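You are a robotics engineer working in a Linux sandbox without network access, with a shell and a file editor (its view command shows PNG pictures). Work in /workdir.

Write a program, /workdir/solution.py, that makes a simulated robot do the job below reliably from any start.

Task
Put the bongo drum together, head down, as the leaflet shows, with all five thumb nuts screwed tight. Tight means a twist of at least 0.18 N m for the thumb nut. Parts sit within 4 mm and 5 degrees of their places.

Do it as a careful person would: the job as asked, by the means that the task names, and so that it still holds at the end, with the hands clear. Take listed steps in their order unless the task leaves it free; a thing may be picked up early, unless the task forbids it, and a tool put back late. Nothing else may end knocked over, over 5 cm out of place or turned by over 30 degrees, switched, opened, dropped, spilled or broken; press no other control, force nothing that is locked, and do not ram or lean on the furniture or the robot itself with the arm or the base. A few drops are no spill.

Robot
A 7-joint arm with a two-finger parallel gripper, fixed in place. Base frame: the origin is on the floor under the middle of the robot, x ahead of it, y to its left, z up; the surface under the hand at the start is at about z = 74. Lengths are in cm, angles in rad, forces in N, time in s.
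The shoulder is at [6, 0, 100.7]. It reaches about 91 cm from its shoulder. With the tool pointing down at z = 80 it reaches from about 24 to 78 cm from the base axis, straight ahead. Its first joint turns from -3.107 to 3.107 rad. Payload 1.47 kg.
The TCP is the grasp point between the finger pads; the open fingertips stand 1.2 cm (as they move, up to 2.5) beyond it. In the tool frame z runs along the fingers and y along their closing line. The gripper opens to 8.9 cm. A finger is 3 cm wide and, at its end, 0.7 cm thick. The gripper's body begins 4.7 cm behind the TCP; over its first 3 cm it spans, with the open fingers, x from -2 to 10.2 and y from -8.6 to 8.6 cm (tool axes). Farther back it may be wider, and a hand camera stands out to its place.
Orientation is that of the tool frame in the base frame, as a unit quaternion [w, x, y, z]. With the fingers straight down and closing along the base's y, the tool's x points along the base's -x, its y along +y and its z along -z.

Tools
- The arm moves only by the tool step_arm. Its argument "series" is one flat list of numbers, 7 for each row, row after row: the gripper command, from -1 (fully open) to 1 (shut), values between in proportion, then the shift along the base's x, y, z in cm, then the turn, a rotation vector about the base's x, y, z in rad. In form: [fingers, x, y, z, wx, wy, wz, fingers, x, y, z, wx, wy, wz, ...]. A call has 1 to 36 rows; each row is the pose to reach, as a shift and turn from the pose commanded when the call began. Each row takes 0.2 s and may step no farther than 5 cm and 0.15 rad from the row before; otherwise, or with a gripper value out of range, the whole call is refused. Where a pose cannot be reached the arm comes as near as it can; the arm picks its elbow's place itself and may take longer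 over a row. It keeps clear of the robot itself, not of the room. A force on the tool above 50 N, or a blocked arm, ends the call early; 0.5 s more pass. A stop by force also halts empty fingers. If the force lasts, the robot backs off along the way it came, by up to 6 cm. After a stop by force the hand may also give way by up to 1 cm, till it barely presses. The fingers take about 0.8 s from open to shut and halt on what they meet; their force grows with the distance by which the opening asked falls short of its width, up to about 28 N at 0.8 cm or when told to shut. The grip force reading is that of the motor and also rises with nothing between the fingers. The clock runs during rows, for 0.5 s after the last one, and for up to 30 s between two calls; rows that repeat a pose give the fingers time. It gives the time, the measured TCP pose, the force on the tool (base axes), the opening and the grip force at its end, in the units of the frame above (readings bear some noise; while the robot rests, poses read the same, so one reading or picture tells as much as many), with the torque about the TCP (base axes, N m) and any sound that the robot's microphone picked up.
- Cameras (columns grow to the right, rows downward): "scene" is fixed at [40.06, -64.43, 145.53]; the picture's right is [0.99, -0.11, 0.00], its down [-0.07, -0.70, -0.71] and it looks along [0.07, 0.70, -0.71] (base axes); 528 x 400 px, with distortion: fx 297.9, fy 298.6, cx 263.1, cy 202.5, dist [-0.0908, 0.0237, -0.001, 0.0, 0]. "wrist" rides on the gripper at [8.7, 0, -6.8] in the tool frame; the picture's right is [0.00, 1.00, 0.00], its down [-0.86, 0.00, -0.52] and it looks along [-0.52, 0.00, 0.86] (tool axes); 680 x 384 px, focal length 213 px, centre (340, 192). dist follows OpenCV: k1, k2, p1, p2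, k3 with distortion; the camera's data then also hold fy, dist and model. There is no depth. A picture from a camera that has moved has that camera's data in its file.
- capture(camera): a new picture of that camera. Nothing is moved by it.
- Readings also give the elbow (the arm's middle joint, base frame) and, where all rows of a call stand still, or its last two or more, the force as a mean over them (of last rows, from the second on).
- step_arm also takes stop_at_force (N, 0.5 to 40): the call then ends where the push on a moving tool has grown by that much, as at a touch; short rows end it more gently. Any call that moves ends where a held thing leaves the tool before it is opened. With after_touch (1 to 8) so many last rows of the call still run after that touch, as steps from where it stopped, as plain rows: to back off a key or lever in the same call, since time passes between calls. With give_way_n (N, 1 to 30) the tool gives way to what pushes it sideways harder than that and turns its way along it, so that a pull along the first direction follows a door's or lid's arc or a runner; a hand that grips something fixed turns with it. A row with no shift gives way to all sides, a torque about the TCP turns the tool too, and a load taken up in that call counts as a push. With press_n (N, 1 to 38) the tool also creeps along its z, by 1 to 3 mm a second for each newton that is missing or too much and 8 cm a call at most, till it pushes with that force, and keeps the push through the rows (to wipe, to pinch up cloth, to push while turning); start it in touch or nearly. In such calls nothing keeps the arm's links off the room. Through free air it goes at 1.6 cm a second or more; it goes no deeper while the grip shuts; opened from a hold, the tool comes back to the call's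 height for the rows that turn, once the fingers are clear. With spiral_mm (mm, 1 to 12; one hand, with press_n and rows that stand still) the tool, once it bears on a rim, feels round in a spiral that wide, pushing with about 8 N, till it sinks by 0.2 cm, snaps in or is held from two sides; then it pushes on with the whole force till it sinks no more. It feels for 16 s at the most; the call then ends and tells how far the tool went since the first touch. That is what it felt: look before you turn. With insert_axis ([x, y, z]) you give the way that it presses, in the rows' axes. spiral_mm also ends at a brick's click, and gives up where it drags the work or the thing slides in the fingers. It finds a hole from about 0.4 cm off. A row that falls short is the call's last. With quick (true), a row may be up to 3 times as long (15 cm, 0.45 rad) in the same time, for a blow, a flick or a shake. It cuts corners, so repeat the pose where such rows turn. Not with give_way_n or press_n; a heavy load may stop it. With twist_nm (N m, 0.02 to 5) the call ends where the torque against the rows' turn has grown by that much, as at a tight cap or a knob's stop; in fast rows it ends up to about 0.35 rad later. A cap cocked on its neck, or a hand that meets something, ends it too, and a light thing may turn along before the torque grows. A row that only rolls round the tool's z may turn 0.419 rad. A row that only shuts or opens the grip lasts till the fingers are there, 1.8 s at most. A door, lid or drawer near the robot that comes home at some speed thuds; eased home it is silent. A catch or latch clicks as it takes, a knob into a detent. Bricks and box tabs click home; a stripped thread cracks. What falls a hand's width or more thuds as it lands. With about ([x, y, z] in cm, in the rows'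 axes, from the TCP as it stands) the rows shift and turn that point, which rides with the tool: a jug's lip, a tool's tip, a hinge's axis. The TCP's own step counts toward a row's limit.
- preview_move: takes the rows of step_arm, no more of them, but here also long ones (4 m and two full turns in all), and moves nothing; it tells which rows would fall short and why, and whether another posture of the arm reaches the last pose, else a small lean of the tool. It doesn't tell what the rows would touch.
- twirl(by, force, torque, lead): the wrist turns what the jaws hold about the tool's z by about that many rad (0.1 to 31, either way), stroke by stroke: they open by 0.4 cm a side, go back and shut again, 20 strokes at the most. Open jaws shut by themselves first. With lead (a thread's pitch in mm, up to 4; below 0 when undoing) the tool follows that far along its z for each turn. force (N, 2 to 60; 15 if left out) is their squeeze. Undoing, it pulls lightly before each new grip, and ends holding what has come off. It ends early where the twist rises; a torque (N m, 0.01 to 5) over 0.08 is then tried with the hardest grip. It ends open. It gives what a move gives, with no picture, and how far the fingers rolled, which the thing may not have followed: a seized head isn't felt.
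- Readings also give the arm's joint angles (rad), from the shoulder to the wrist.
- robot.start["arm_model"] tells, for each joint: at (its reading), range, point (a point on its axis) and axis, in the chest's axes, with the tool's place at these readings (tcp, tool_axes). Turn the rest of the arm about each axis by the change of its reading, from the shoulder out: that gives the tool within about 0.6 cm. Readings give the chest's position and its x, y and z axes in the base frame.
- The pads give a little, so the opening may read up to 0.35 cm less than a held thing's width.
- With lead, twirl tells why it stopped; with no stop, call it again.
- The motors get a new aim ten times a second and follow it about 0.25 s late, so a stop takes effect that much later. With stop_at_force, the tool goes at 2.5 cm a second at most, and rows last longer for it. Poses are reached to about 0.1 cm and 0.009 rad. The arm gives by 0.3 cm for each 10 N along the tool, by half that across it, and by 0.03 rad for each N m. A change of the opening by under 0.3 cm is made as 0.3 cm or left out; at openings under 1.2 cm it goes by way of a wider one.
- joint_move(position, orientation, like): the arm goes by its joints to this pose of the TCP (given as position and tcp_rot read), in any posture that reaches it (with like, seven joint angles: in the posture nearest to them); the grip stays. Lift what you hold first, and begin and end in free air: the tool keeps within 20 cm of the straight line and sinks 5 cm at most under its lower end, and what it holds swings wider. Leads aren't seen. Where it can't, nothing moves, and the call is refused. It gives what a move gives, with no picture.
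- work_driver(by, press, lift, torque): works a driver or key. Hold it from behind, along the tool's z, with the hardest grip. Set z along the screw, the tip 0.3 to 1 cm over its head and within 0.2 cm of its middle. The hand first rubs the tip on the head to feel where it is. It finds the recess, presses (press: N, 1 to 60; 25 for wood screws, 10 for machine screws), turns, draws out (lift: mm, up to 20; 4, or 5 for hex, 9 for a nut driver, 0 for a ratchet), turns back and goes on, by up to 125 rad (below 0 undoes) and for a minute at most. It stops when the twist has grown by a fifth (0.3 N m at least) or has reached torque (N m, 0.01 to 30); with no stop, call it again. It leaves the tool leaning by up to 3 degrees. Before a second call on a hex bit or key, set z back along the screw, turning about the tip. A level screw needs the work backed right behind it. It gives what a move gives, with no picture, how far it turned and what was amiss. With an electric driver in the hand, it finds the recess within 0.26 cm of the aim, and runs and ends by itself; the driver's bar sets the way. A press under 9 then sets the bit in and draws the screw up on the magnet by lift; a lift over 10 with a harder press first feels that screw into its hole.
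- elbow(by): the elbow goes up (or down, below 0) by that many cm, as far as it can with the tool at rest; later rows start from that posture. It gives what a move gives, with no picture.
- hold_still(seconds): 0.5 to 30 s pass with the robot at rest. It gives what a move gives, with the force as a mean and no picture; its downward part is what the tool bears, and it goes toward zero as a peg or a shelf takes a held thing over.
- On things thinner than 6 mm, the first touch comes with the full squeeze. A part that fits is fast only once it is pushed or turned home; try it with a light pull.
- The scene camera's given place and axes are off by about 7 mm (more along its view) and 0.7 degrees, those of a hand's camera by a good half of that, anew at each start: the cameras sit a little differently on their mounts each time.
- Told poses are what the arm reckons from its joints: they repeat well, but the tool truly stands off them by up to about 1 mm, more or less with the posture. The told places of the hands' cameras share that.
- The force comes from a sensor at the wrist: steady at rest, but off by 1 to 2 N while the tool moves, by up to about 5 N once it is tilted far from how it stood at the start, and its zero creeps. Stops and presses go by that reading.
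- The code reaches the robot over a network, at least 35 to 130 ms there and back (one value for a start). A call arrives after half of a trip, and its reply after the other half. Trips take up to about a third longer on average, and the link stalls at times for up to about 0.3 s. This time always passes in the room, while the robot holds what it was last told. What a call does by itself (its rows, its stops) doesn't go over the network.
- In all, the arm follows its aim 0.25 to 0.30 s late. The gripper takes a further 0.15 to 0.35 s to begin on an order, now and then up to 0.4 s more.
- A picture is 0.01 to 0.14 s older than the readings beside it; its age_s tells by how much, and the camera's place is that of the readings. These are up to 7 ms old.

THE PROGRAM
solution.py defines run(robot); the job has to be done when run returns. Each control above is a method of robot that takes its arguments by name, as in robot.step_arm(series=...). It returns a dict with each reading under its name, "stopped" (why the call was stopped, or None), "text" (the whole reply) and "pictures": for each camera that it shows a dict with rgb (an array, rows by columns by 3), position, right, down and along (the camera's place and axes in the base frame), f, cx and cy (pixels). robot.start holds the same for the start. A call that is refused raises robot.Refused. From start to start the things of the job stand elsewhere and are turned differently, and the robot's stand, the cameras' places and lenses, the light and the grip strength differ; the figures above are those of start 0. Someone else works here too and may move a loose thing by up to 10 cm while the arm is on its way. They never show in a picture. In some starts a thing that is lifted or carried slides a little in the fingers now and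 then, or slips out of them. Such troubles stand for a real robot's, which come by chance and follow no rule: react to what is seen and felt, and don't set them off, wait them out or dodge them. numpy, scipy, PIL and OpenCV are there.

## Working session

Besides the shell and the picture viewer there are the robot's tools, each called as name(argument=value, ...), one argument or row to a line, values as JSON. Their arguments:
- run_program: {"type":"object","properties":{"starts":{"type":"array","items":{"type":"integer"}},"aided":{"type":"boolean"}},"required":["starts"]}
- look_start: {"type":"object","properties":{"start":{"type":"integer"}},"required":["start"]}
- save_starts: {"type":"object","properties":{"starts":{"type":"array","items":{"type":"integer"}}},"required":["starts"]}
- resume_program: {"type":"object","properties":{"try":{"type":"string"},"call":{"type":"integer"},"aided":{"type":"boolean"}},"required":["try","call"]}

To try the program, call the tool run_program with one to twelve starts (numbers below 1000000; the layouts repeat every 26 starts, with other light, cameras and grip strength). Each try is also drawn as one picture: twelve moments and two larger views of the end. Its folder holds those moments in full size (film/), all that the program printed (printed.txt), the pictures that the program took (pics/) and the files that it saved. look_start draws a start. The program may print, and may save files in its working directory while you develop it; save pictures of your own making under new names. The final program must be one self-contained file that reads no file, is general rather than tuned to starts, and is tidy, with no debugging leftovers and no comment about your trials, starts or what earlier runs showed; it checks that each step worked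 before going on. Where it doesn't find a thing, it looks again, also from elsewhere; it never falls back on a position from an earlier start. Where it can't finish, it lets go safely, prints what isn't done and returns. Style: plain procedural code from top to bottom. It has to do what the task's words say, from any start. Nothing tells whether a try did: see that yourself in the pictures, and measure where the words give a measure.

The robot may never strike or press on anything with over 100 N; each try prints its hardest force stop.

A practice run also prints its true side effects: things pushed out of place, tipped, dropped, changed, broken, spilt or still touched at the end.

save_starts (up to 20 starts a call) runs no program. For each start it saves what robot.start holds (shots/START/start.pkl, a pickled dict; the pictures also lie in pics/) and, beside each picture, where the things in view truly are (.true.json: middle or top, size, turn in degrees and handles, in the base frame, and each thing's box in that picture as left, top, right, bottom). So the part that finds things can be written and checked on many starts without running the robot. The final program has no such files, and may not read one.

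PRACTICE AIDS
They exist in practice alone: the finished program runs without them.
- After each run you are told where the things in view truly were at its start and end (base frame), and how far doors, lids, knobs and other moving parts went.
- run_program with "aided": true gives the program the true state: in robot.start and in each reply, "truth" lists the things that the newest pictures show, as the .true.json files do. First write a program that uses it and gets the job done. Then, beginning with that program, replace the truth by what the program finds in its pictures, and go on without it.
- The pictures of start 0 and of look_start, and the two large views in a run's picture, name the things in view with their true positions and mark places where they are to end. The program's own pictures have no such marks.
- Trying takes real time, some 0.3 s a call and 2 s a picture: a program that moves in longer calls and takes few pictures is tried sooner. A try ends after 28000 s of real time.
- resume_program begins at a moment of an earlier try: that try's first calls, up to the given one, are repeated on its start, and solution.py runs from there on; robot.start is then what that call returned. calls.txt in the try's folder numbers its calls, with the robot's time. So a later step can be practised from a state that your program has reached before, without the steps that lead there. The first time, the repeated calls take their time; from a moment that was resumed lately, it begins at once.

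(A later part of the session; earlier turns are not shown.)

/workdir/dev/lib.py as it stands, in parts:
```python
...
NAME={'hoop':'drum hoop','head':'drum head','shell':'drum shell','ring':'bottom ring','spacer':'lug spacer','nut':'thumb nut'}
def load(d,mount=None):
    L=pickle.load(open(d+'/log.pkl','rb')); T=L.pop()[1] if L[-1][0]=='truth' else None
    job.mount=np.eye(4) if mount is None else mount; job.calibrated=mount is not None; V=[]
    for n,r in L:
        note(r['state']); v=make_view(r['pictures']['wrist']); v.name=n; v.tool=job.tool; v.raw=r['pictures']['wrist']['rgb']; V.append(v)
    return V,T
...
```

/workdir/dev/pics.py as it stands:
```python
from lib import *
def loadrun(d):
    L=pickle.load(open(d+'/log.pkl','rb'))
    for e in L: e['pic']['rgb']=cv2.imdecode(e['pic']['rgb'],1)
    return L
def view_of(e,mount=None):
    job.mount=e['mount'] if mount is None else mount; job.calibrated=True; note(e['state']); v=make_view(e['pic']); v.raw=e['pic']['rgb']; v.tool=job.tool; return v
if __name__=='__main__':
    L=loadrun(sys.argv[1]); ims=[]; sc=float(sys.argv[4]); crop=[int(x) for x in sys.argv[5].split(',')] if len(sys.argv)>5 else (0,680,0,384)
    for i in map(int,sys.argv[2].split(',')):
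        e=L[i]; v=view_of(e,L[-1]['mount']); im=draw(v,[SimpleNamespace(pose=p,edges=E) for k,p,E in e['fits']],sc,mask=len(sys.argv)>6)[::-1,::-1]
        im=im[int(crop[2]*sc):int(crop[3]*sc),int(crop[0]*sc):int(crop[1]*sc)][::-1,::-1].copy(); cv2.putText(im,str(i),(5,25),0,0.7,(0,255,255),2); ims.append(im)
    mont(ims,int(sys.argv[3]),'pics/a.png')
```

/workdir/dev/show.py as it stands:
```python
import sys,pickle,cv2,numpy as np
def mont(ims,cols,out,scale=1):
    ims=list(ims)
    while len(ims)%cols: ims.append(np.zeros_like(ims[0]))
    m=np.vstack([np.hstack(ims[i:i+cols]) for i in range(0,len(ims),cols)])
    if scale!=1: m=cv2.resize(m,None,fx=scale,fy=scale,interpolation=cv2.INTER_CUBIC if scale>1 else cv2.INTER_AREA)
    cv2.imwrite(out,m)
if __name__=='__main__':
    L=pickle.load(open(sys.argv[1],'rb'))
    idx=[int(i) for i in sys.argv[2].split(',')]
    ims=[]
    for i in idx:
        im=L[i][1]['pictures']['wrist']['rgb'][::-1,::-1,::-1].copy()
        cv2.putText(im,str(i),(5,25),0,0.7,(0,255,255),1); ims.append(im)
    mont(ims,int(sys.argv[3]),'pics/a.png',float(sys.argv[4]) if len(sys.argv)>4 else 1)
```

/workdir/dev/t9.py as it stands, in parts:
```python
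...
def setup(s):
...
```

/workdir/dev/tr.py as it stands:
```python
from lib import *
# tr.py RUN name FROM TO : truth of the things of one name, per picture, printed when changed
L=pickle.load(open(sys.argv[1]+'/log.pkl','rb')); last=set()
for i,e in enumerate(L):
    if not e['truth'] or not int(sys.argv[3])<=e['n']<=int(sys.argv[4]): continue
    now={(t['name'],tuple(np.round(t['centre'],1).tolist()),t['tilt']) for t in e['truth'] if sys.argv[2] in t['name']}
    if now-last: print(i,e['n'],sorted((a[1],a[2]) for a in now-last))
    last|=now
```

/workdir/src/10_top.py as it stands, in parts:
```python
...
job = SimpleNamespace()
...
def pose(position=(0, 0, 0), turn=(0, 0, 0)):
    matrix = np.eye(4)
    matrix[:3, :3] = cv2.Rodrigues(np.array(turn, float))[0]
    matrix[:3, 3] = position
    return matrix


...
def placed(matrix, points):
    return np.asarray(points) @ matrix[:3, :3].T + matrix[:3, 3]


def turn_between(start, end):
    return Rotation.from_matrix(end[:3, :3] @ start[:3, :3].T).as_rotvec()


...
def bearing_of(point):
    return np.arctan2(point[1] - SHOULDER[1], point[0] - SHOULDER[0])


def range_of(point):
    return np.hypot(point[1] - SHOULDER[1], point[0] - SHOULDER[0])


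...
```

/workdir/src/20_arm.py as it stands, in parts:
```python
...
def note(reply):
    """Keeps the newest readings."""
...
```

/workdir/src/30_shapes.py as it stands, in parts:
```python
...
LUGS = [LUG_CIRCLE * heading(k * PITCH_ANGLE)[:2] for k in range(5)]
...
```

```bash
cd /workdir && sed -n 370,400p runs/013_start16/out.txt | cut -c1-220
```

```text
281 step_ fit_nut>screw_tight>move  t 873.8 [45.22, 27.72, 95.99] F [0.0, 0.6, -0.2] T [-0.08, 0.01, -0.01] w 4.45 q3 0.328  
282 PIC 78 fit_nut>screw_tight>look
      fit nut 1 at [45.27 27.68 88.91] tilt [0. 0.] d [-0.01 -0.03  0.01] [-0.  0.  0.] agree [ 0.82 51.  ]
===== ('fit_nut', 1) after call 282 real 1590
283 step_ >take>close_on>set_fingers  t 874.7 [45.23, 27.72, 95.99] F [0.0, 0.1, -0.2] T [0.0, 0.01, -0.01] w 4.45 q3 0.328  
284 step_ >take>close_on>travel>move  t 877.1 [16.34, 34.32, 96.0] F [-0.2, 0.4, -0.7] T [-0.04, -0.02, -0.01] w 4.4 q3 0.6  
285 joint e>close_on>travel>swing_to  t 878.8 [16.38, 34.22, 95.96] F [-0.2, 0.0, -0.3] T [0.01, -0.03, 0.0] w 4.45 q3 0.03  
286 step_ >take>close_on>travel>move  t 880.4 [16.38, 34.34, 80.71] F [0.4, 0.2, -0.3] T [-0.02, 0.05, -0.01] w 4.45 q3 0.066  
287 PIC 79 tch>take>close_on>confirm>look
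      fit nut 1 at [16.43 34.27 74.  ] tilt [-0.  0.] d [ 0.06 -0.03  0.  ] [-0.  0. -0.] agree [ 0.84 79.  ]
288 step_ d>fetch>take>close_on>move  t 881.5 [16.41, 34.23, 79.75] F [0.2, 0.3, -0.2] T [-0.04, 0.03, 0.0] w 4.45 q3 0.068  
289 step_ ke>close_on>feel_down>move {'stop_at_force': 4.0} t 883.7 [16.42, 34.27, 76.74] F [0.2, 0.2, -0.6] T [-0.01, 0.03, 0.0] w 4.45 q3 0.072  
290 step_ >take>close_on>set_fingers  t 885.1 [16.44, 34.25, 76.73] F [0.1, 0.5, -0.9] T [-0.07, 0.02, 0.0] w 0.0 q3 0.073  
291 step_ >take>close_on>set_fingers  t 886.5 [16.48, 34.35, 76.74] F [0.0, 0.2, -0.4] T [-0.01, 0.0, 0.0] w 4.37 q3 0.073  
TROUBLE the fingers missed the nut ut_on_stud>fetch>take>close_on
292 step_ recover>set_fingers  t 887.2 [16.48, 34.35, 76.74] F [0.1, 0.3, -0.3] T [-0.03, 0.01, -0.01] w 4.37 q3 0.073  
293 step_ over>views_round>rise>move  t 888.4 [16.44, 34.35, 80.76] F [-0.1, 0.3, -0.5] T [-0.02, -0.02, 0.0] w 4.37 q3 0.084  
294 step_ ews_round>rise>travel>move  t 890.0 [16.46, 34.32, 95.99] F [0.0, 0.6, -0.8] T [-0.07, 0.0, 0.0] w 4.37 q3 0.04  
295 step_ er>views_round>travel>move  t 894.7 [16.36, 34.3, 96.0] F [0.1, 0.4, -0.7] T [-0.05, 0.03, 0.0] w 4.37 q3 -0.276  
296 PIC 80 recover>views_round>look
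297 step_ er>views_round>travel>move  t 898.1 [16.36, 34.33, 96.0] F [0.1, 0.1, -0.9] T [0.0, 0.02, -0.01] w 4.37 q3 -0.045  
298 PIC 81 recover>views_round>look
299 step_ er>views_round>travel>move  t 901.6 [16.34, 34.28, 96.0] F [0.5, 0.6, -0.5] T [-0.07, 0.07, -0.01] w 4.37 q3 0.176  
300 PIC 82 recover>views_round>look
301 step_ er>views_round>travel>move  t 905.1 [16.41, 34.32, 96.03] F [0.1, 0.4, -0.7] T [-0.05, 0.02, 0.0] w 4.37 q3 0.375  
302 joint iews_round>travel>swing_to  t 906.3 [16.32, 34.26, 95.98] F [0.2, 0.7, -0.5] T [-0.09, 0.04, 0.01] w 4.37 q3 0.056  
303 PIC 83 recover>views_round>look
304 step_ um>views_round>travel>move  t 908.9 [45.65, 38.16, 95.97] F [0.2, 0.7, -0.4] T [-0.09, 0.03, -0.01] w 4.37 q3 -0.157  
305 PIC 84 >measure_drum>views_round>look
306 step_ um>views_round>travel>move  t 913.2 [45.58, 38.06, 96.07] F [0.1, 0.3, -0.7] T [-0.03, 0.01, 0.0] w 4.37 q3 0.031  
307 PIC 85 >measure_drum>views_round>look
```

```bash
cd /workdir && dev/lg 013_start9 420 434 250; python dev/tr.py runs/013_start9 nut 280 600; python dev/pics.py runs/013_start9 101,102,110,118 2 1.0
```

```text
420 t>put_on_stud>line_up>move t 1109.4 [24.78, 61.75, 93.9] F [0.8, -0.7, -0.5] w 2.6 q3 0.147 
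421 >lower_onto>feel_down>move <3.0N> t 1110.6 [24.8, 61.83, 93.56] F [0.4, -0.9, 0.3] w 2.6 q3 0.148 stopped in row 3: TOUCH 
422 ut_on_stud>lower_onto>move t 1111.6 [24.77, 61.8, 94.18] F [0.6, -1.0, -0.3] w 2.6 q3 0.148 
423 PIC 117 r_onto>line_up>check_hold>look
 fit nut 1 at [24.82 61.84 91.54] tilt [-0.33 -0.15] d [0.01 0.02 0.01] [0.1 -0.03 0.] agree [0.74 55.] hold [-0.03 0.01 2.64]
 fit hoop 1 at [24.23 51.33 74.] tilt [-0. -0.] d [0.01 -0.11 -0.] [-0. -0. -0.77] agree [0.52 245.]
424 ud>lower_onto>line_up>move t 1112.7 [24.96, 61.68, 94.16] F [0.8, -0.7, -0.5] w 2.6 q3 0.15 
425 >lower_onto>feel_down>move <4.0N> t 1114.1 [24.96, 61.71, 93.54] F [0.7, -1.1, 0.3] w 2.6 q3 0.152 stopped in row 4: TOUCH 
426 nut>put_on_stud>lower_onto {'press_n': 8, 'spiral_mm': 3, 'insert_axis': [0, 0, -1]} t 1118.8 [24.64, 61.69, 92.37] F [0.9, -1.1, -0.1] w 2.6 q3 0.154 stopped in row 2: it sank and bears again, or is held from two sides TEXT 63, 0.154, 1.299, -0.
elbow: [13.62, 20.11, 121.3]
joints allow a turn about the tool's z of: [3.142, -3.491]
the tool went since the first touch: [-0.31, 0.02, -1.18]
chest position: [-0.0, -0.01, 100.69]
chest axes: [[1.0, 0.0, 0.0], [0.0, 1.0, 0.0], [0.0, 0.0, 1.0]]
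stopped in row 2: it sank and bears again, or is held from two sides {'the tool went since the first touch': [-0.31, 0.02, -1.18]}
427 >lower_onto>feel_down>move <5.0N> t 1119.9 [24.63, 61.69, 92.37] F [1.0, -1.0, 0.3] w 2.6 q3 0.155 stopped in row 2: TOUCH 
428 twirl fit_nut>screw_tight {'by': 31, 'force': 15, 'torque': 0.26, 'lead': 1.25} t 1183.2 [24.62, 61.74, 91.93] F [0.8, -0.9, 0.0] w 3.89 q3 -0.127 {'fingers rolled': 18.5, 'strokes': 7}
429 twirl fit_nut>screw_tight {'by': 31, 'force': 15, 'torque': 0.26, 'lead': 1.25} t 1246.2 [24.73, 61.88, 91.6] F [0.3, -0.8, 0.1] w 3.89 q3 -0.103 {'fingers rolled': 15.708, 'strokes': 6}
430 twirl fit_nut>screw_tight {'by': 31, 'force': 15, 'torque': 0.26, 'lead': 1.25} t 1280.1 [24.77, 61.83, 91.57] F [0.7, -0.9, -0.3] w 3.89 q3 0.38 the twist at the wrist rose to the torque asked for {'fingers rolled': 3.194, 'strokes': 4}
431 ut>screw_tight>set_fingers t 1281.3 [24.77, 61.83, 91.57] F [0.9, -1.1, -0.3] w 4.39 q3 0.38 
432 fit_nut>screw_tight>move t 1282.6 [24.74, 61.79, 95.97] F [0.3, -0.5, 0.3] w 4.39 q3 0.386 
433 PIC 118 fit_nut>screw_tight>look
 fit nut 1 at [24.79 61.81 89.03] tilt [-0. -0.] d [-0.19 0.11 0.13] [-0. -0. -0.] agree [0.74 51.]
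===== ('fit_nut', 3) after call 433 real 2384
434 ose>bench_views>sweep>move t 1284.1 [24.73, 61.81, 104.04] F [0.5, -0.9, 0.4] w 4.39 q3 0.379 
91 285 [((29.9, 37.2, 74.7), 0), ((31.0, 67.6, 74.7), 0), ((39.1, 55.9, 74.7), 0), ((39.2, 38.1, 74.7), 0), ((70.3, 41.1, 74.7), 0)]
93 294 [((39.2, 38.2, 78.7), 0)]
94 297 [((34.4, 54.0, 92.8), 0)]
95 305 [((34.3, 54.0, 89.7), 0)]
96 310 [((34.2, 54.0, 89.7), 0)]
97 315 [((31.0, 67.6, 78.7), 0)]
98 319 [((38.8, 33.7, 92.9), 1)]
99 328 [((38.7, 33.7, 74.7), 0)]
100 333 [((38.7, 33.7, 78.8), 0)]
101 336 [((14.6, 55.3, 92.8), 1)]
102 344 [((14.5, 55.2, 89.7), 0)]
104 354 [((30.0, 37.3, 78.8), 0)]
105 357 [((38.7, 33.7, 92.7), 0)]
106 366 [((38.7, 33.6, 74.7), 0)]
107 371 [((38.7, 33.6, 78.8), 1)]
108 374 [((30.0, 42.7, 92.8), 1)]
109 378 [((30.0, 42.7, 92.2), 1)]
110 388 [((14.5, 55.1, 89.7), 0), ((29.8, 42.5, 89.7), 0), ((34.3, 53.9, 89.7), 0)]
112 398 [((39.2, 55.9, 78.7), 0)]
113 402 [((38.7, 33.7, 92.9), 1)]
115 416 [((38.7, 33.6, 78.8), 0)]
116 419 [((24.9, 61.9, 92.8), 1)]
117 423 [((24.9, 61.9, 92.2), 2)]
118 433 [((24.8, 61.8, 89.7), 0), ((29.8, 42.6, 89.7), 0)]
141 487 [((70.3, 41.2, 78.7), 0)]
142 490 [((38.7, 33.7, 92.9), 2)]
144 504 [((38.7, 33.7, 78.7), 0)]
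145 508 [((17.6, 43.4, 92.9), 1)]
146 512 [((17.6, 43.4, 92.1), 4)]
147 522 [((14.1, 55.4, 89.7), 0), ((16.8, 43.5, 89.7), 0), ((24.7, 61.6, 89.7), 0), ((28.9, 42.3, 89.7), 0), ((33.8, 53.5, 89.7), 0)]
157 554 [((16.7, 43.5, 89.7), 0)]
161 573 [((16.8, 43.4, 89.7), 0), ((28.9, 42.2, 89.7), 0)]
163 582 [((14.2, 55.4, 89.7), 0), ((33.9, 53.4, 89.7), 0)]
165 591 [((29.0, 42.2, 89.7), 0)]
```

View /workdir/pics/a.png

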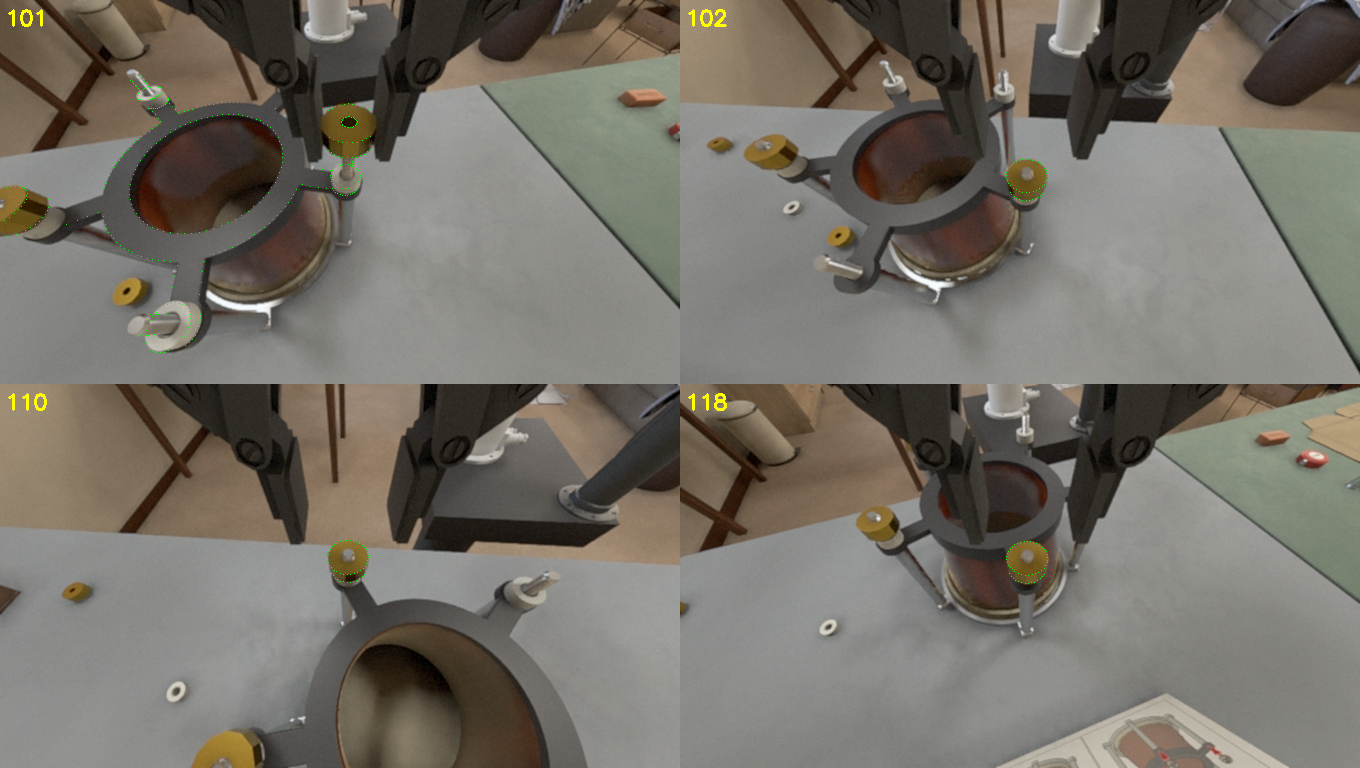

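```bash
cd /workdir && cat dev/t9.py; cat dev/lay.py | head -30; python - <<'E'
import pickle
s=pickle.load(open('shots/0/start.pkl','rb')); print(s.keys()); print(s['arm_model'])
E
```

```text
from lib import *
from lay import things
def setup(s):
    job.robot=SimpleNamespace(start=pickle.load(open(f'shots/{s}/start.pkl','rb'))); P=[]
    for kind in NAME:
        for t in things(s):
            if t['name']==NAME[kind]:
                a=np.radians(t['yaw']+90); off={'hoop':.85,'ring':1.03}.get(kind,0)
                P.append(new_part(kind,pose((*(t['centre'][:2]-off*heading(a)[:2]),BENCH),(0,0,a))))
    job.hoop=P[0]; job.loose=P[1:]; job.fitted=[]
    job.area=ConvexHull(np.vstack([placed(p.pose,rim(RADIUS[p.kind],0)[:,:3])[:,:2] for p in P]+[SHOULDER[:2]])).equations
if __name__=='__main__':
  for s in map(int,sys.argv[1:]):
    setup(s); out=[]; t0=time.time()
    far=max(range_of(placed(job.hoop.pose,(*l,0))) for l in LUGS)
    if far>STUD_REACH:
        plan_grip(job.hoop); job.hoop.pose=shifted(job.hoop.pose,*(-(far-STUD_REACH)*heading(bearing_of(job.hoop.pose[:3,3])))); out.append('drag %.1f'%(far-STUD_REACH))
    lug=0
    for p in list(job.loose):
        try:
            g,a=plan_grip(p); lean=np.arcsin(g[2,0]); hand=np.vstack([block_points(b,.5) for b in hand_blocks(GRIPS[p.kind][4])+list(CAMERA_BODY)])
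            gap=clearance(placed(g,hand),everything(but=p)); job.hold=np.linalg.inv(g)@p.pose
            if p.kind in SMALL: job.hold=np.linalg.inv(grip_on(p.kind,0,1,0))
            seat=plan_seating(p,seat_of(p.kind,lug%5)); t=job.hoop.pose@seat@np.linalg.inv(job.hold)
            hand=np.vstack([block_points(b,.5) for b in hand_blocks(GRIPS[p.kind][2]+1.2)+list(CAMERA_BODY)])
            if p.kind in SMALL:
                lug+=1
                if lean>.01 or gap<2: out.append(f'{p.kind[0]}:r{range_of(p.pose[:3,3]):.0f},l{lean:.1f},g{gap:.1f}')
            else: out.append(f'{p.kind}:l{lean:.1f},g{gap:.1f},{clearance(placed(t,hand),[new_part("lugs",job.hoop.pose)]):.2f}')
            p.pose=job.hoop.pose@seat
        except Trouble as e: out.append('FAIL '+str(e)+' r%.0f'%range_of(p.pose[:3,3]))
    print(s,' '.join(out),'%.0fs'%(time.time()-t0),flush=True)
import json,cv2,numpy as np,sys
sys.path.insert(0,'dev'); from show import mont
def things(s):
    T=json.load(open(f'shots/{s}/pics/000_scene.true.json'))['things']
    return T+[t for t in json.load(open(f'shots/{s}/pics/000_wrist.true.json'))['things'] if not any(t['centre']==u['centre'] for u in T)]
if __name__=='__main__':
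  ims=[]; k=2.0
  for s in range(26):
    T=things(s); lf=([t for t in T if 'leaflet' in t['name']]+[{'yaw':0}])[0]
    a=np.radians(lf['yaw']); R=np.array([[np.cos(a),np.sin(a)],[-np.sin(a),np.cos(a)]]); h=[t for t in T if t['name']=='drum hoop'][0]['centre'][:2]
    P=lambda p:tuple(int(v) for v in (np.array([150,75])+k*(R@(np.array(p[:2])-h))*[1,-1]))
    im=np.full((210,310,3),255,np.uint8); cv2.circle(im,P((6,0)),int(71*k),(200,200,200)); cv2.circle(im,P((6,0)),int(19*k),(200,200,200));cv2.circle(im,P((6,0)),4,(0,0,0),-1)
    for t in T:
        r={'drum hoop':11.1,'drum head':8.5,'drum shell':7.8,'bottom ring':11.6,'lug spacer':1,'thumb nut':1.4}.get(t['name'])
        if r: cv2.circle(im,P(t['centre']),int(r*k),{'drum hoop':(255,0,0),'drum head':(0,200,200),'drum shell':(0,0,200),'bottom ring':(0,0,0),'lug spacer':(0,160,0),'thumb nut':(0,128,255)}[t['name']],-1 if r<2 else 2)
        else:
            b=np.radians(t['yaw']); Q=np.array([[np.cos(b),-np.sin(b)],[np.sin(b),np.cos(b)]])
            cv2.polylines(im,[np.array([P(t['centre'][:2]+Q@(np.array(c)*t['size'][:2]/2)) for c in((1,1),(1,-1),(-1,-1),(-1,1))])],True,(200,0,200))
    cv2.putText(im,str(s),(3,205),0,0.5,(0,0,0)); cv2.rectangle(im,(0,0),(309,209),(0,0,0)); ims.append(im)
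  mont(ims,6,'pics/a.png')
dict_keys(['stopped', 'text', 't', 'position', 'tcp_rot', 'wrist_force', 'ft_torque', 'gripper_width', 'grip_force', 'joint angles', 'elbow', 'chest position', 'chest axes', 'pictures', 'arm_model'])
{'at': [0.87389, -0.37106, 0.01257, 2.22372, 0.00471, 1.28927, -2.25723], 'range': [[-3.05433, 3.05433], [-2.02458, 2.05949], [-3.05433, 3.05433], [-0.05236, 3.15905], [-3.05433, 3.05433], [-1.65806, 3.10669], [-3.05433, 3.05433]], 'point': [[6.0, 0.0, 0.0], [6.0, 0.0, 0.0], [-0.82, -8.15, 27.31], [2.27, -4.35, 29.21], [24.46, 22.78, 27.13], [24.46, 22.78, 27.13], [29.27, 28.66, 17.42]], 'axis': [[0.0, 0.0, 1.0], [-0.7668, 0.6418, 0.0], [-0.2328, -0.2781, 0.9319], [-0.7743, 0.6328, -0.0046], [0.6088, 0.743, -0.2782], [-0.7735, 0.6338, 0.0], [-0.0001, -0.0002, -1.0]], 'slides': [False, False, False, False, False, False, False], 'tcp': [29.27, 28.66, 2.44], 'tool_axes': [[-1.0, 0.0, 0.0001], [0.0, 1.0, -0.0002], [-0.0001, -0.0002, -1.0]]}
```

```bash
cd /workdir && cat > dev/t14.py <<'E'
from t9 import *
for s in range(26):
    setup(s)
    f=lambda p:'%s%.0f/%.0f'%(p.kind[0] if p.kind!='shell' else 'S',range_of(p.pose[:3,3]),np.degrees(bearing_of(p.pose[:3,3])))
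    st=job.robot.start
    print(s,'start %.0f/%.0f'%(range_of(st['position']),np.degrees(bearing_of(st['position']))),'H'+f(job.hoop)[1:],' '.join(f(p) for p in job.loose))
E
python dev/t14.py; python dev/lay.py
```

```text
0 start 37/51 H51/36 h41/73 S60/64 r62/14 s35/13 s34/48 s29/32 s44/55 s49/-5 n36/56 n57/-7 n49/5 n34/23 n41/5
1 start 36/-22 H44/54 h51/83 S78/73 r60/21 s40/8 s37/3 s45/2 s49/13 s58/-3 n40/19 n56/-13 n62/42 n62/2 n53/4
2 start 49/44 H58/73 h44/104 S71/103 r77/53 s59/44 s43/65 s67/30 s43/55 s64/40 n48/58 n58/51 n68/37 n47/50 n51/42
3 start 44/62 H51/82 h45/115 S69/111 r57/54 s47/36 s32/63 s44/41 s65/36 n34/45 n40/54 n75/55 n31/85 n72/45
4 start 39/-81 H45/-14 h27/34 S51/23 r55/-41 s31/-34 s17/-6 s63/-67 s33/-59 s47/-55 n29/-53 n29/-10 n41/-47 n50/-61 n21/-26
5 start 52/87 H53/71 h38/108 S61/104 r69/49 s38/51 s52/42 s44/47 s79/35 s68/30 n33/87 n65/32 n33/58 n62/27 n60/35
6 start 38/-59 H40/-7 h35/47 S61/24 r56/-39 s24/-42 s20/-9 s48/-55 s49/-69 s44/-50 n49/-62 n37/-45 n59/-60 n65/-69 n43/-57
7 start 39/94 H45/90 h46/130 S63/114 r57/64 s43/51 s60/34 s48/36 s61/49 s47/43 n63/90 n36/65 n32/101 n64/39 n37/53
8 start 39/59 H62/86 h54/118 S73/110 r71/61 s41/106 s57/69 s53/51 s57/40 s65/45 n47/70 n78/46 n49/55 n60/53 n41/88
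9 start 37/14 H55/71 h47/100 S72/101 r80/46 s47/46 s40/51 s70/59 s61/53 s67/39 n51/49 n72/70 n44/57 n65/59 n76/33
10 start 38/86 H53/77 h38/112 S58/102 r65/54 s69/38 s40/58 s56/39 s50/52 s61/29 n31/77 n75/34 n50/41 n53/34 n79/44
11 start 35/28 H54/33 h46/68 S64/55 r69/13 s44/17 s58/5 s54/12 s39/31 s40/23 n83/4 n70/35 n65/-2 n64/-11 n47/9
12 start 45/78 H56/85 h52/121 S73/113 r69/65 s50/66 s51/55 s63/48 s65/38 s61/54 n56/43 n55/61 n39/85 n69/49 n55/50
13 start 43/114 H56/83 h49/108 S68/104 r71/61 s75/39 s72/44 s42/87 s53/57 s85/54 n51/66 n58/55 n72/75 n64/51 n65/46
14 start 40/71 H49/73 h37/118 S58/104 r66/52 s30/71 s51/44 s79/43 s48/39 s59/41 n67/81 n66/76 n72/30 n47/49 n56/35
15 start 36/17 H38/-7 h32/43 S51/28 r51/-34 s19/-33 s48/-57 s21/9 s45/-50 s50/-70 n53/4 n25/-30 n39/-48 n29/-39 n57/-58
16 start 40/-1 H55/44 h54/73 S75/67 r79/11 s53/-2 s45/20 s34/43 s41/13 s63/4 n36/73 n40/25 n51/26 n51/18 n73/-5
17 start 48/-69 H39/-22 h26/30 S48/11 r68/-51 s47/-59 s55/-65 s52/-44 s24/-40 s48/-68 n67/-67 n25/-27 n56/-23 n41/-61 n52/-69
18 start 33/17 H52/68 h37/100 S57/98 r70/50 s59/33 s52/45 s65/37 s49/38 s83/43 n34/67 n29/77 n44/43 n68/24 n73/31
19 start 44/45 H61/30 h44/65 S63/56 r81/5 s45/34 s44/45 s40/37 s66/-4 s71/-13 n51/13 n55/9 n68/15 n44/11 n48/21
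20 start 41/70 H49/84 h44/118 S71/110 r65/56 s50/49 s75/73 s53/40 s47/62 s67/37 n66/83 n73/40 n57/68 n48/55 n63/33
21 start 45/-25 H40/-10 h37/34 S63/24 r55/-37 s46/-52 s42/-49 s21/8 s23/-16 s65/-60 n56/-63 n42/-58 n35/-40 n62/-67 n58/-55
22 start 35/70 H52/77 h41/104 S64/105 r72/55 s73/73 s73/37 s59/38 s50/49 s52/44 n38/68 n62/35 n55/52 n64/43 n40/59
23 start 50/89 H54/80 h44/114 S66/111 r70/58 s42/58 s67/43 s59/38 s51/60 s54/40 n39/95 n56/48 n34/85 n36/75 n61/42
24 start 37/72 H55/92 h44/130 S65/116 r61/61 s26/104 s38/93 s41/49 s34/62 s62/38 n54/37 n39/77 n43/57 n50/44 n69/40
25 start 38/-57 H39/-21 h29/24 S48/12 r68/-51 s22/-22 s40/-64 s63/-69 s54/-63 s70/-69 n45/-39 n41/-51 n51/-68 n26/-46 n58/-67
```

View /workdir/pics/a.png

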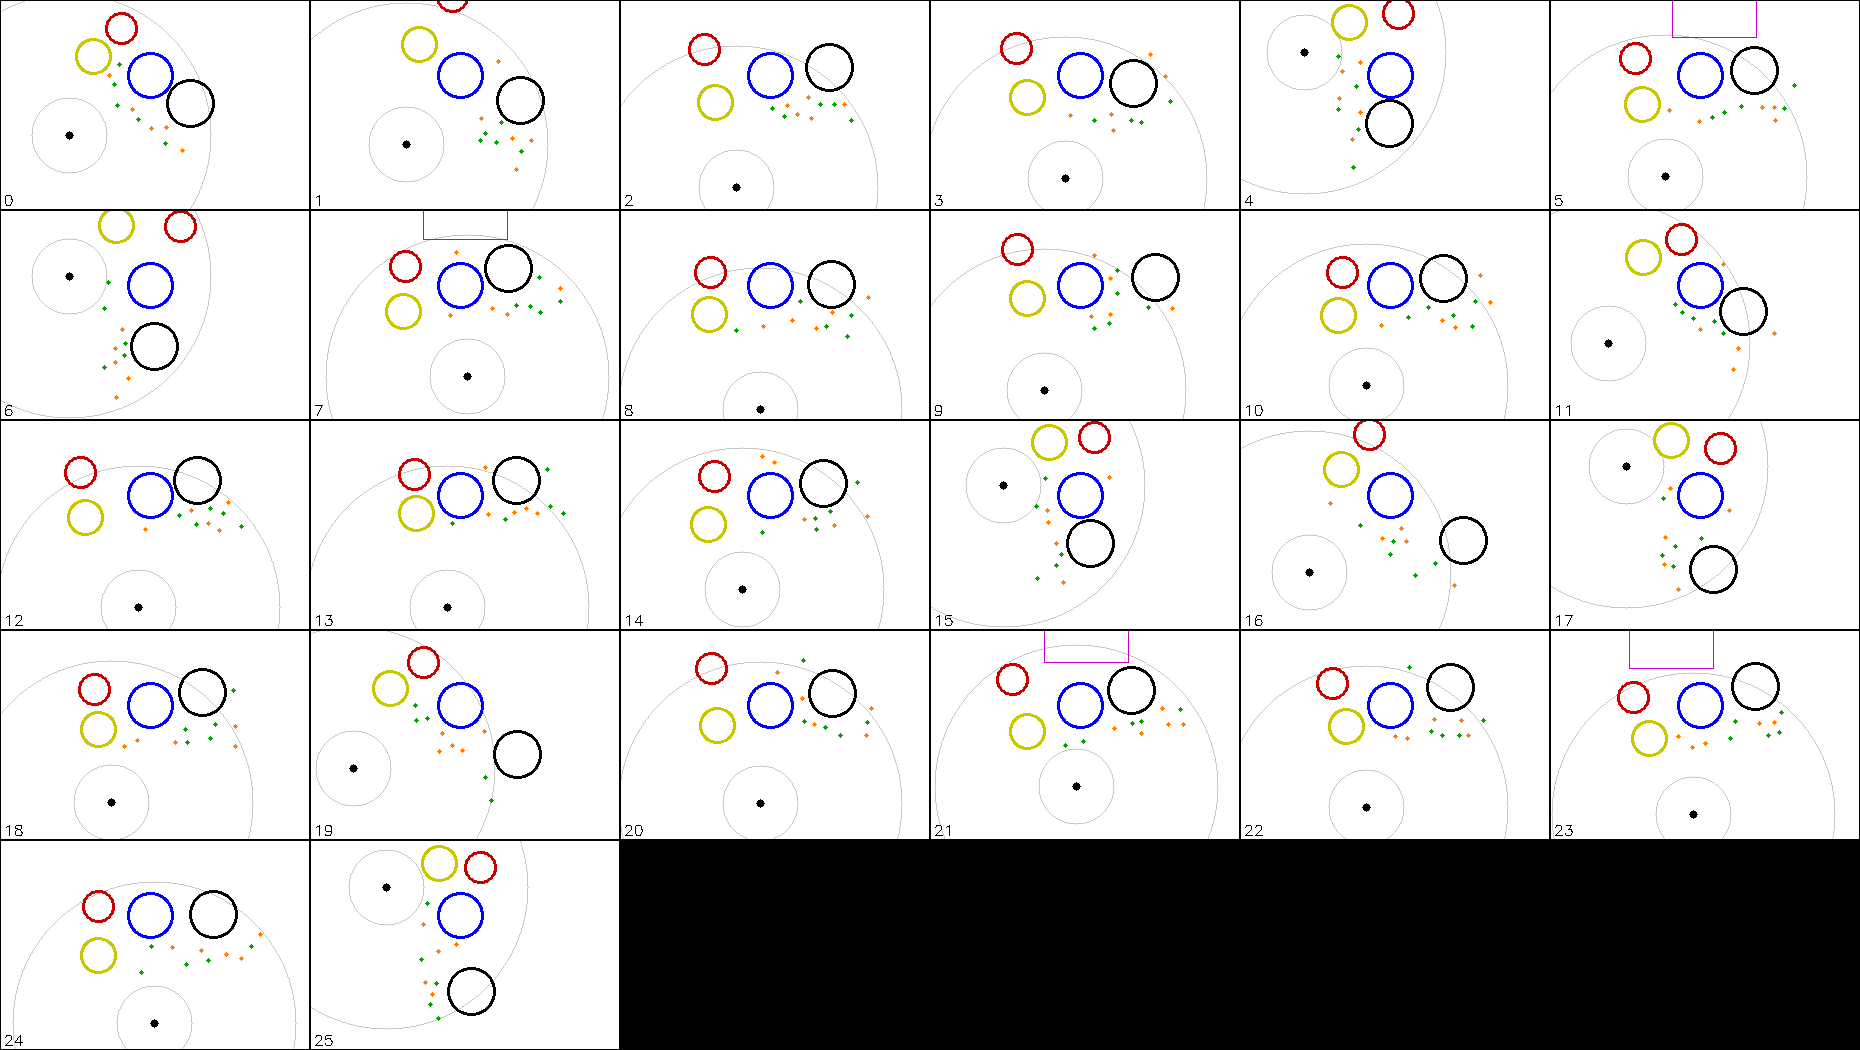

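```bash
cd /workdir
cat > dev/aim.py <<'E'
from lib import *
import re
H={'spacer':0.45,'nut':0.75}
for d in sys.argv[1:]:
    L=pickle.load(open(d+'/log.pkl','rb')); txt=open(d+'/out.txt').read(); print(d,'mount',np.round(L[-1]['mount'][:3,3],2),np.degrees(turn_between(np.eye(4),L[-1]['mount'])).round(2))
    for i,e in enumerate(L):
        if not(e['held'] and e['held'][0] in H and 'line_up' in e['where'] and 'onto' not in e['where'] and len(e['fits'])>1): continue
        k=e['held'][0]; note(e['state']); R=job.tool[:3,:3].T
        P=e['fits'][0][1]; Hp=e['fits'][1][1]
        lug=min((placed(Hp,(*l,0)) for l in LUGS),key=lambda p:np.linalg.norm((p-P[:3,3])[:2]))
        th=[t for t in e['truth'] if t['name']==NAME[k]]; th=min(th,key=lambda t:np.linalg.norm(t['centre']-P[:3,3])) if th else None
        # later seated truth
        ts=None
        for f in L[i+1:i+6]:
            c=[t for t in f['truth'] or [] if t['name']==NAME[k] and np.linalg.norm((t['centre']-lug)[:2])<1 and t['centre'][2]<90]
            if c: ts=c[0]; break
        n=sum('onto' in f['where'] for f in L[i+1:i+3])
        if th and ts: 
            a=R@(placed(P,(0,0,H[k]))-th['centre']); b=R@np.r_[(lug-ts['centre'])[:2],0]
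            print('  ',k[:3],'held err',a.round(2),'stud err',b[:2].round(2),'aim',(b-a)[:2].round(2),'hold',placed(np.linalg.inv(job.tool),P[:3,3]).round(2),'retries',n)
E
python dev/aim.py runs/013_start{1,9,13,16,4,15,19,7}
```

```text
runs/013_start1 mount [-0.1   0.15 -0.56] [ 0.02 -0.18 -0.  ]
   spa held err [-0.04 -0.02 -0.01] stud err [-0.05  0.02] aim [-0.01  0.04] hold [0.05 0.01 2.61] retries 0
   spa held err [-0.05  0.06  0.06] stud err [0.04 0.11] aim [0.1  0.05] hold [-0.04  0.01  2.58] retries 0
   spa held err [-0.02 -0.03 -0.05] stud err [-0.07 -0.04] aim [-0.05 -0.01] hold [0.02 0.01 2.67] retries 0
   spa held err [-0.01  0.07 -0.02] stud err [-0.01 -0.02] aim [-0.   -0.08] hold [-0.04  0.01  2.61] retries 1
   spa held err [-0.01 -0.01 -0.  ] stud err [-0.06  0.04] aim [-0.05  0.05] hold [-0.13  0.01  2.62] retries 1
   nut held err [-0.03  0.01 -0.07] stud err [-0.02  0.02] aim [0.01 0.  ] hold [-0.02  0.02  2.67] retries 0
   nut held err [-0.06  0.03 -0.01] stud err [0.14 0.14] aim [0.21 0.11] hold [-0.    0.01  2.69] retries 0
   nut held err [-0.    0.01 -0.03] stud err [ 0.03 -0.19] aim [ 0.03 -0.2 ] hold [-0.09  0.01  2.67] retries 1
   nut held err [-0.04 -0.   -0.07] stud err [-0.02 -0.12] aim [ 0.02 -0.12] hold [-0.12 -0.    2.71] retries 1
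   nut held err [-0.1  -0.02  0.02] stud err [0.05 0.14] aim [0.15 0.16] hold [-0.07 -0.    2.65] retries 0
runs/013_start9 mount [ 0.41 -0.19  0.82] [-0.46  0.44  0.42]
   spa held err [ 0.01 -0.12 -0.04] stud err [-0.03 -0.1 ] aim [-0.04  0.02] hold [-0.03  0.    2.64] retries 0
   spa held err [-0.14 -0.04 -0.07] stud err [-0.16  0.  ] aim [-0.03  0.04] hold [-0.11 -0.    2.66] retries 0
   spa held err [-0.12 -0.1   0.07] stud err [-0.06 -0.1 ] aim [ 0.06 -0.  ] hold [-0.01  0.01  2.71] retries 0
   spa held err [-0.12 -0.06  0.08] stud err [-0.03  0.01] aim [0.09 0.07] hold [-0.1  -0.    2.73] retries 1
   spa held err [-0.1  -0.08 -0.01] stud err [0.   0.03] aim [0.1  0.11] hold [-0.13  0.    2.64] retries 1
   nut held err [-0.07 -0.05 -0.04] stud err [-0.06 -0.01] aim [0.01 0.04] hold [-0.08  0.01  2.69] retries 0
   nut held err [-0.04 -0.13 -0.03] stud err [-0.01  0.06] aim [0.03 0.19] hold [-0.01  0.01  2.67] retries 0
   nut held err [-0.1  -0.08  0.02] stud err [ 0.24 -0.01] aim [0.33 0.07] hold [-0.06  0.01  2.67] retries 1
   nut held err [-0.07 -0.09 -0.03] stud err [0.03 0.02] aim [0.1  0.11] hold [-0.05  0.    2.65] retries 1
   nut held err [-0.06 -0.01  0.04] stud err [0.14 0.78] aim [0.2  0.79] hold [-0.13  0.    2.72] retries 1
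runs/013_start13 mount [ 0.85  0.31 -0.29] [-0.14 -0.14  0.19]
   spa held err [-0.12  0.06  0.05] stud err [-0.08  0.09] aim [0.04 0.03] hold [-0.13  0.01  2.6 ] retries 1
   spa held err [-0.08  0.1  -0.02] stud err [-0.05  0.05] aim [ 0.04 -0.05] hold [-0.01  0.    2.59] retries 1
   spa held err [0.02 0.09 0.01] stud err [0.   0.16] aim [-0.02  0.07] hold [0.02 0.   2.67] retries 0
   spa held err [-0.04  0.12  0.01] stud err [-0.12  0.25] aim [-0.08  0.13] hold [-0.03 -0.    2.61] retries 1
   spa held err [-0.13  0.1  -0.02] stud err [0.21 0.43] aim [0.34 0.34] hold [-0.14 -0.    2.69] retries 1
   nut held err [-0.13  0.15  0.05] stud err [0.25 0.09] aim [ 0.38 -0.07] hold [-0.06  0.01  2.75] retries 1
   nut held err [-0.05  0.07  0.04] stud err [-0.08  0.15] aim [-0.03  0.08] hold [-0.04  0.    2.7 ] retries 1
   nut held err [-0.04  0.07 -0.01] stud err [ 0.03 -0.06] aim [ 0.07 -0.13] hold [-0.11  0.01  2.8 ] retries 1
   nut held err [-0.03  0.12 -0.05] stud err [0.11 0.18] aim [0.15 0.06] hold [-0.09  0.01  2.75] retries 1
   nut held err [ 0.    0.1  -0.02] stud err [0.   0.24] aim [0.   0.14] hold [-0.03  0.01  2.66] retries 0
runs/013_start16 mount [ 0.06 -0.2   0.21] [-0.05 -0.03 -0.5 ]
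   spa held err [-0.17 -0.06  0.11] stud err [-0.11  0.04] aim [0.06 0.1 ] hold [-0.04  0.01  2.63] retries 1
   spa held err [-0.16 -0.02  0.04] stud err [-0.2  -0.04] aim [-0.04 -0.02] hold [-0.08  0.01  2.61] retries 0
   spa held err [-0.08 -0.05 -0.01] stud err [-0.11 -0.01] aim [-0.03  0.04] hold [-0.05  0.01  2.56] retries 0
   spa held err [-0.05 -0.03  0.02] stud err [-0.13 -0.01] aim [-0.08  0.02] hold [-0.08  0.01  2.58] retries 0
   spa held err [-0.16 -0.01  0.08] stud err [-0.18  0.07] aim [-0.02  0.08] hold [-0.12  0.01  2.6 ] retries 0
   nut held err [-0.15  0.02 -0.05] stud err [-0.09  0.02] aim [0.07 0.  ] hold [-0.16  0.02  2.76] retries 0
   nut held err [-0.12  0.03  0.02] stud err [-0.19  0.07] aim [-0.07  0.04] hold [-0.03  0.02  2.74] retries 0
   nut held err [-0.07 -0.01 -0.01] stud err [-0.06  0.06] aim [0.01 0.07] hold [-0.13  0.02  2.71] retries 0
   nut held err [-0.18  0.02  0.06] stud err [-0.2  -0.02] aim [-0.02 -0.04] hold [-0.11  0.02  2.7 ] retries 0
   nut held err [-0.21  0.03  0.03] stud err [0.21 0.65] aim [0.42 0.62] hold [-0.08  0.02  2.77] retries 1
runs/013_start4 mount [-0.19  0.09 -0.23] [-0.18  0.54 -0.13]
runs/013_start15 mount [0.02 0.12 0.2 ] [-0.   -0.25 -0.18]
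runs/013_start19 mount [-0.26 -0.25 -0.38] [-0.03  0.31  0.32]
   spa held err [-0.06  0.05  0.08] stud err [ 0.   -0.01] aim [ 0.06 -0.06] hold [-0.04  0.    2.55] retries 0
   spa held err [-0.1   0.02 -0.01] stud err [-0.05 -0.01] aim [ 0.05 -0.03] hold [-0.02  0.01  2.52] retries 0
   spa held err [-0.06  0.   -0.04] stud err [-0.03 -0.01] aim [ 0.03 -0.01] hold [0.01 0.01 2.54] retries 0
   spa held err [-0.06  0.02 -0.03] stud err [-0.02 -0.01] aim [ 0.03 -0.03] hold [-0.05  0.01  2.63] retries 0
runs/013_start7 mount [ 0.38  0.5  -0.11] [ 0.2   0.14 -0.21]
```

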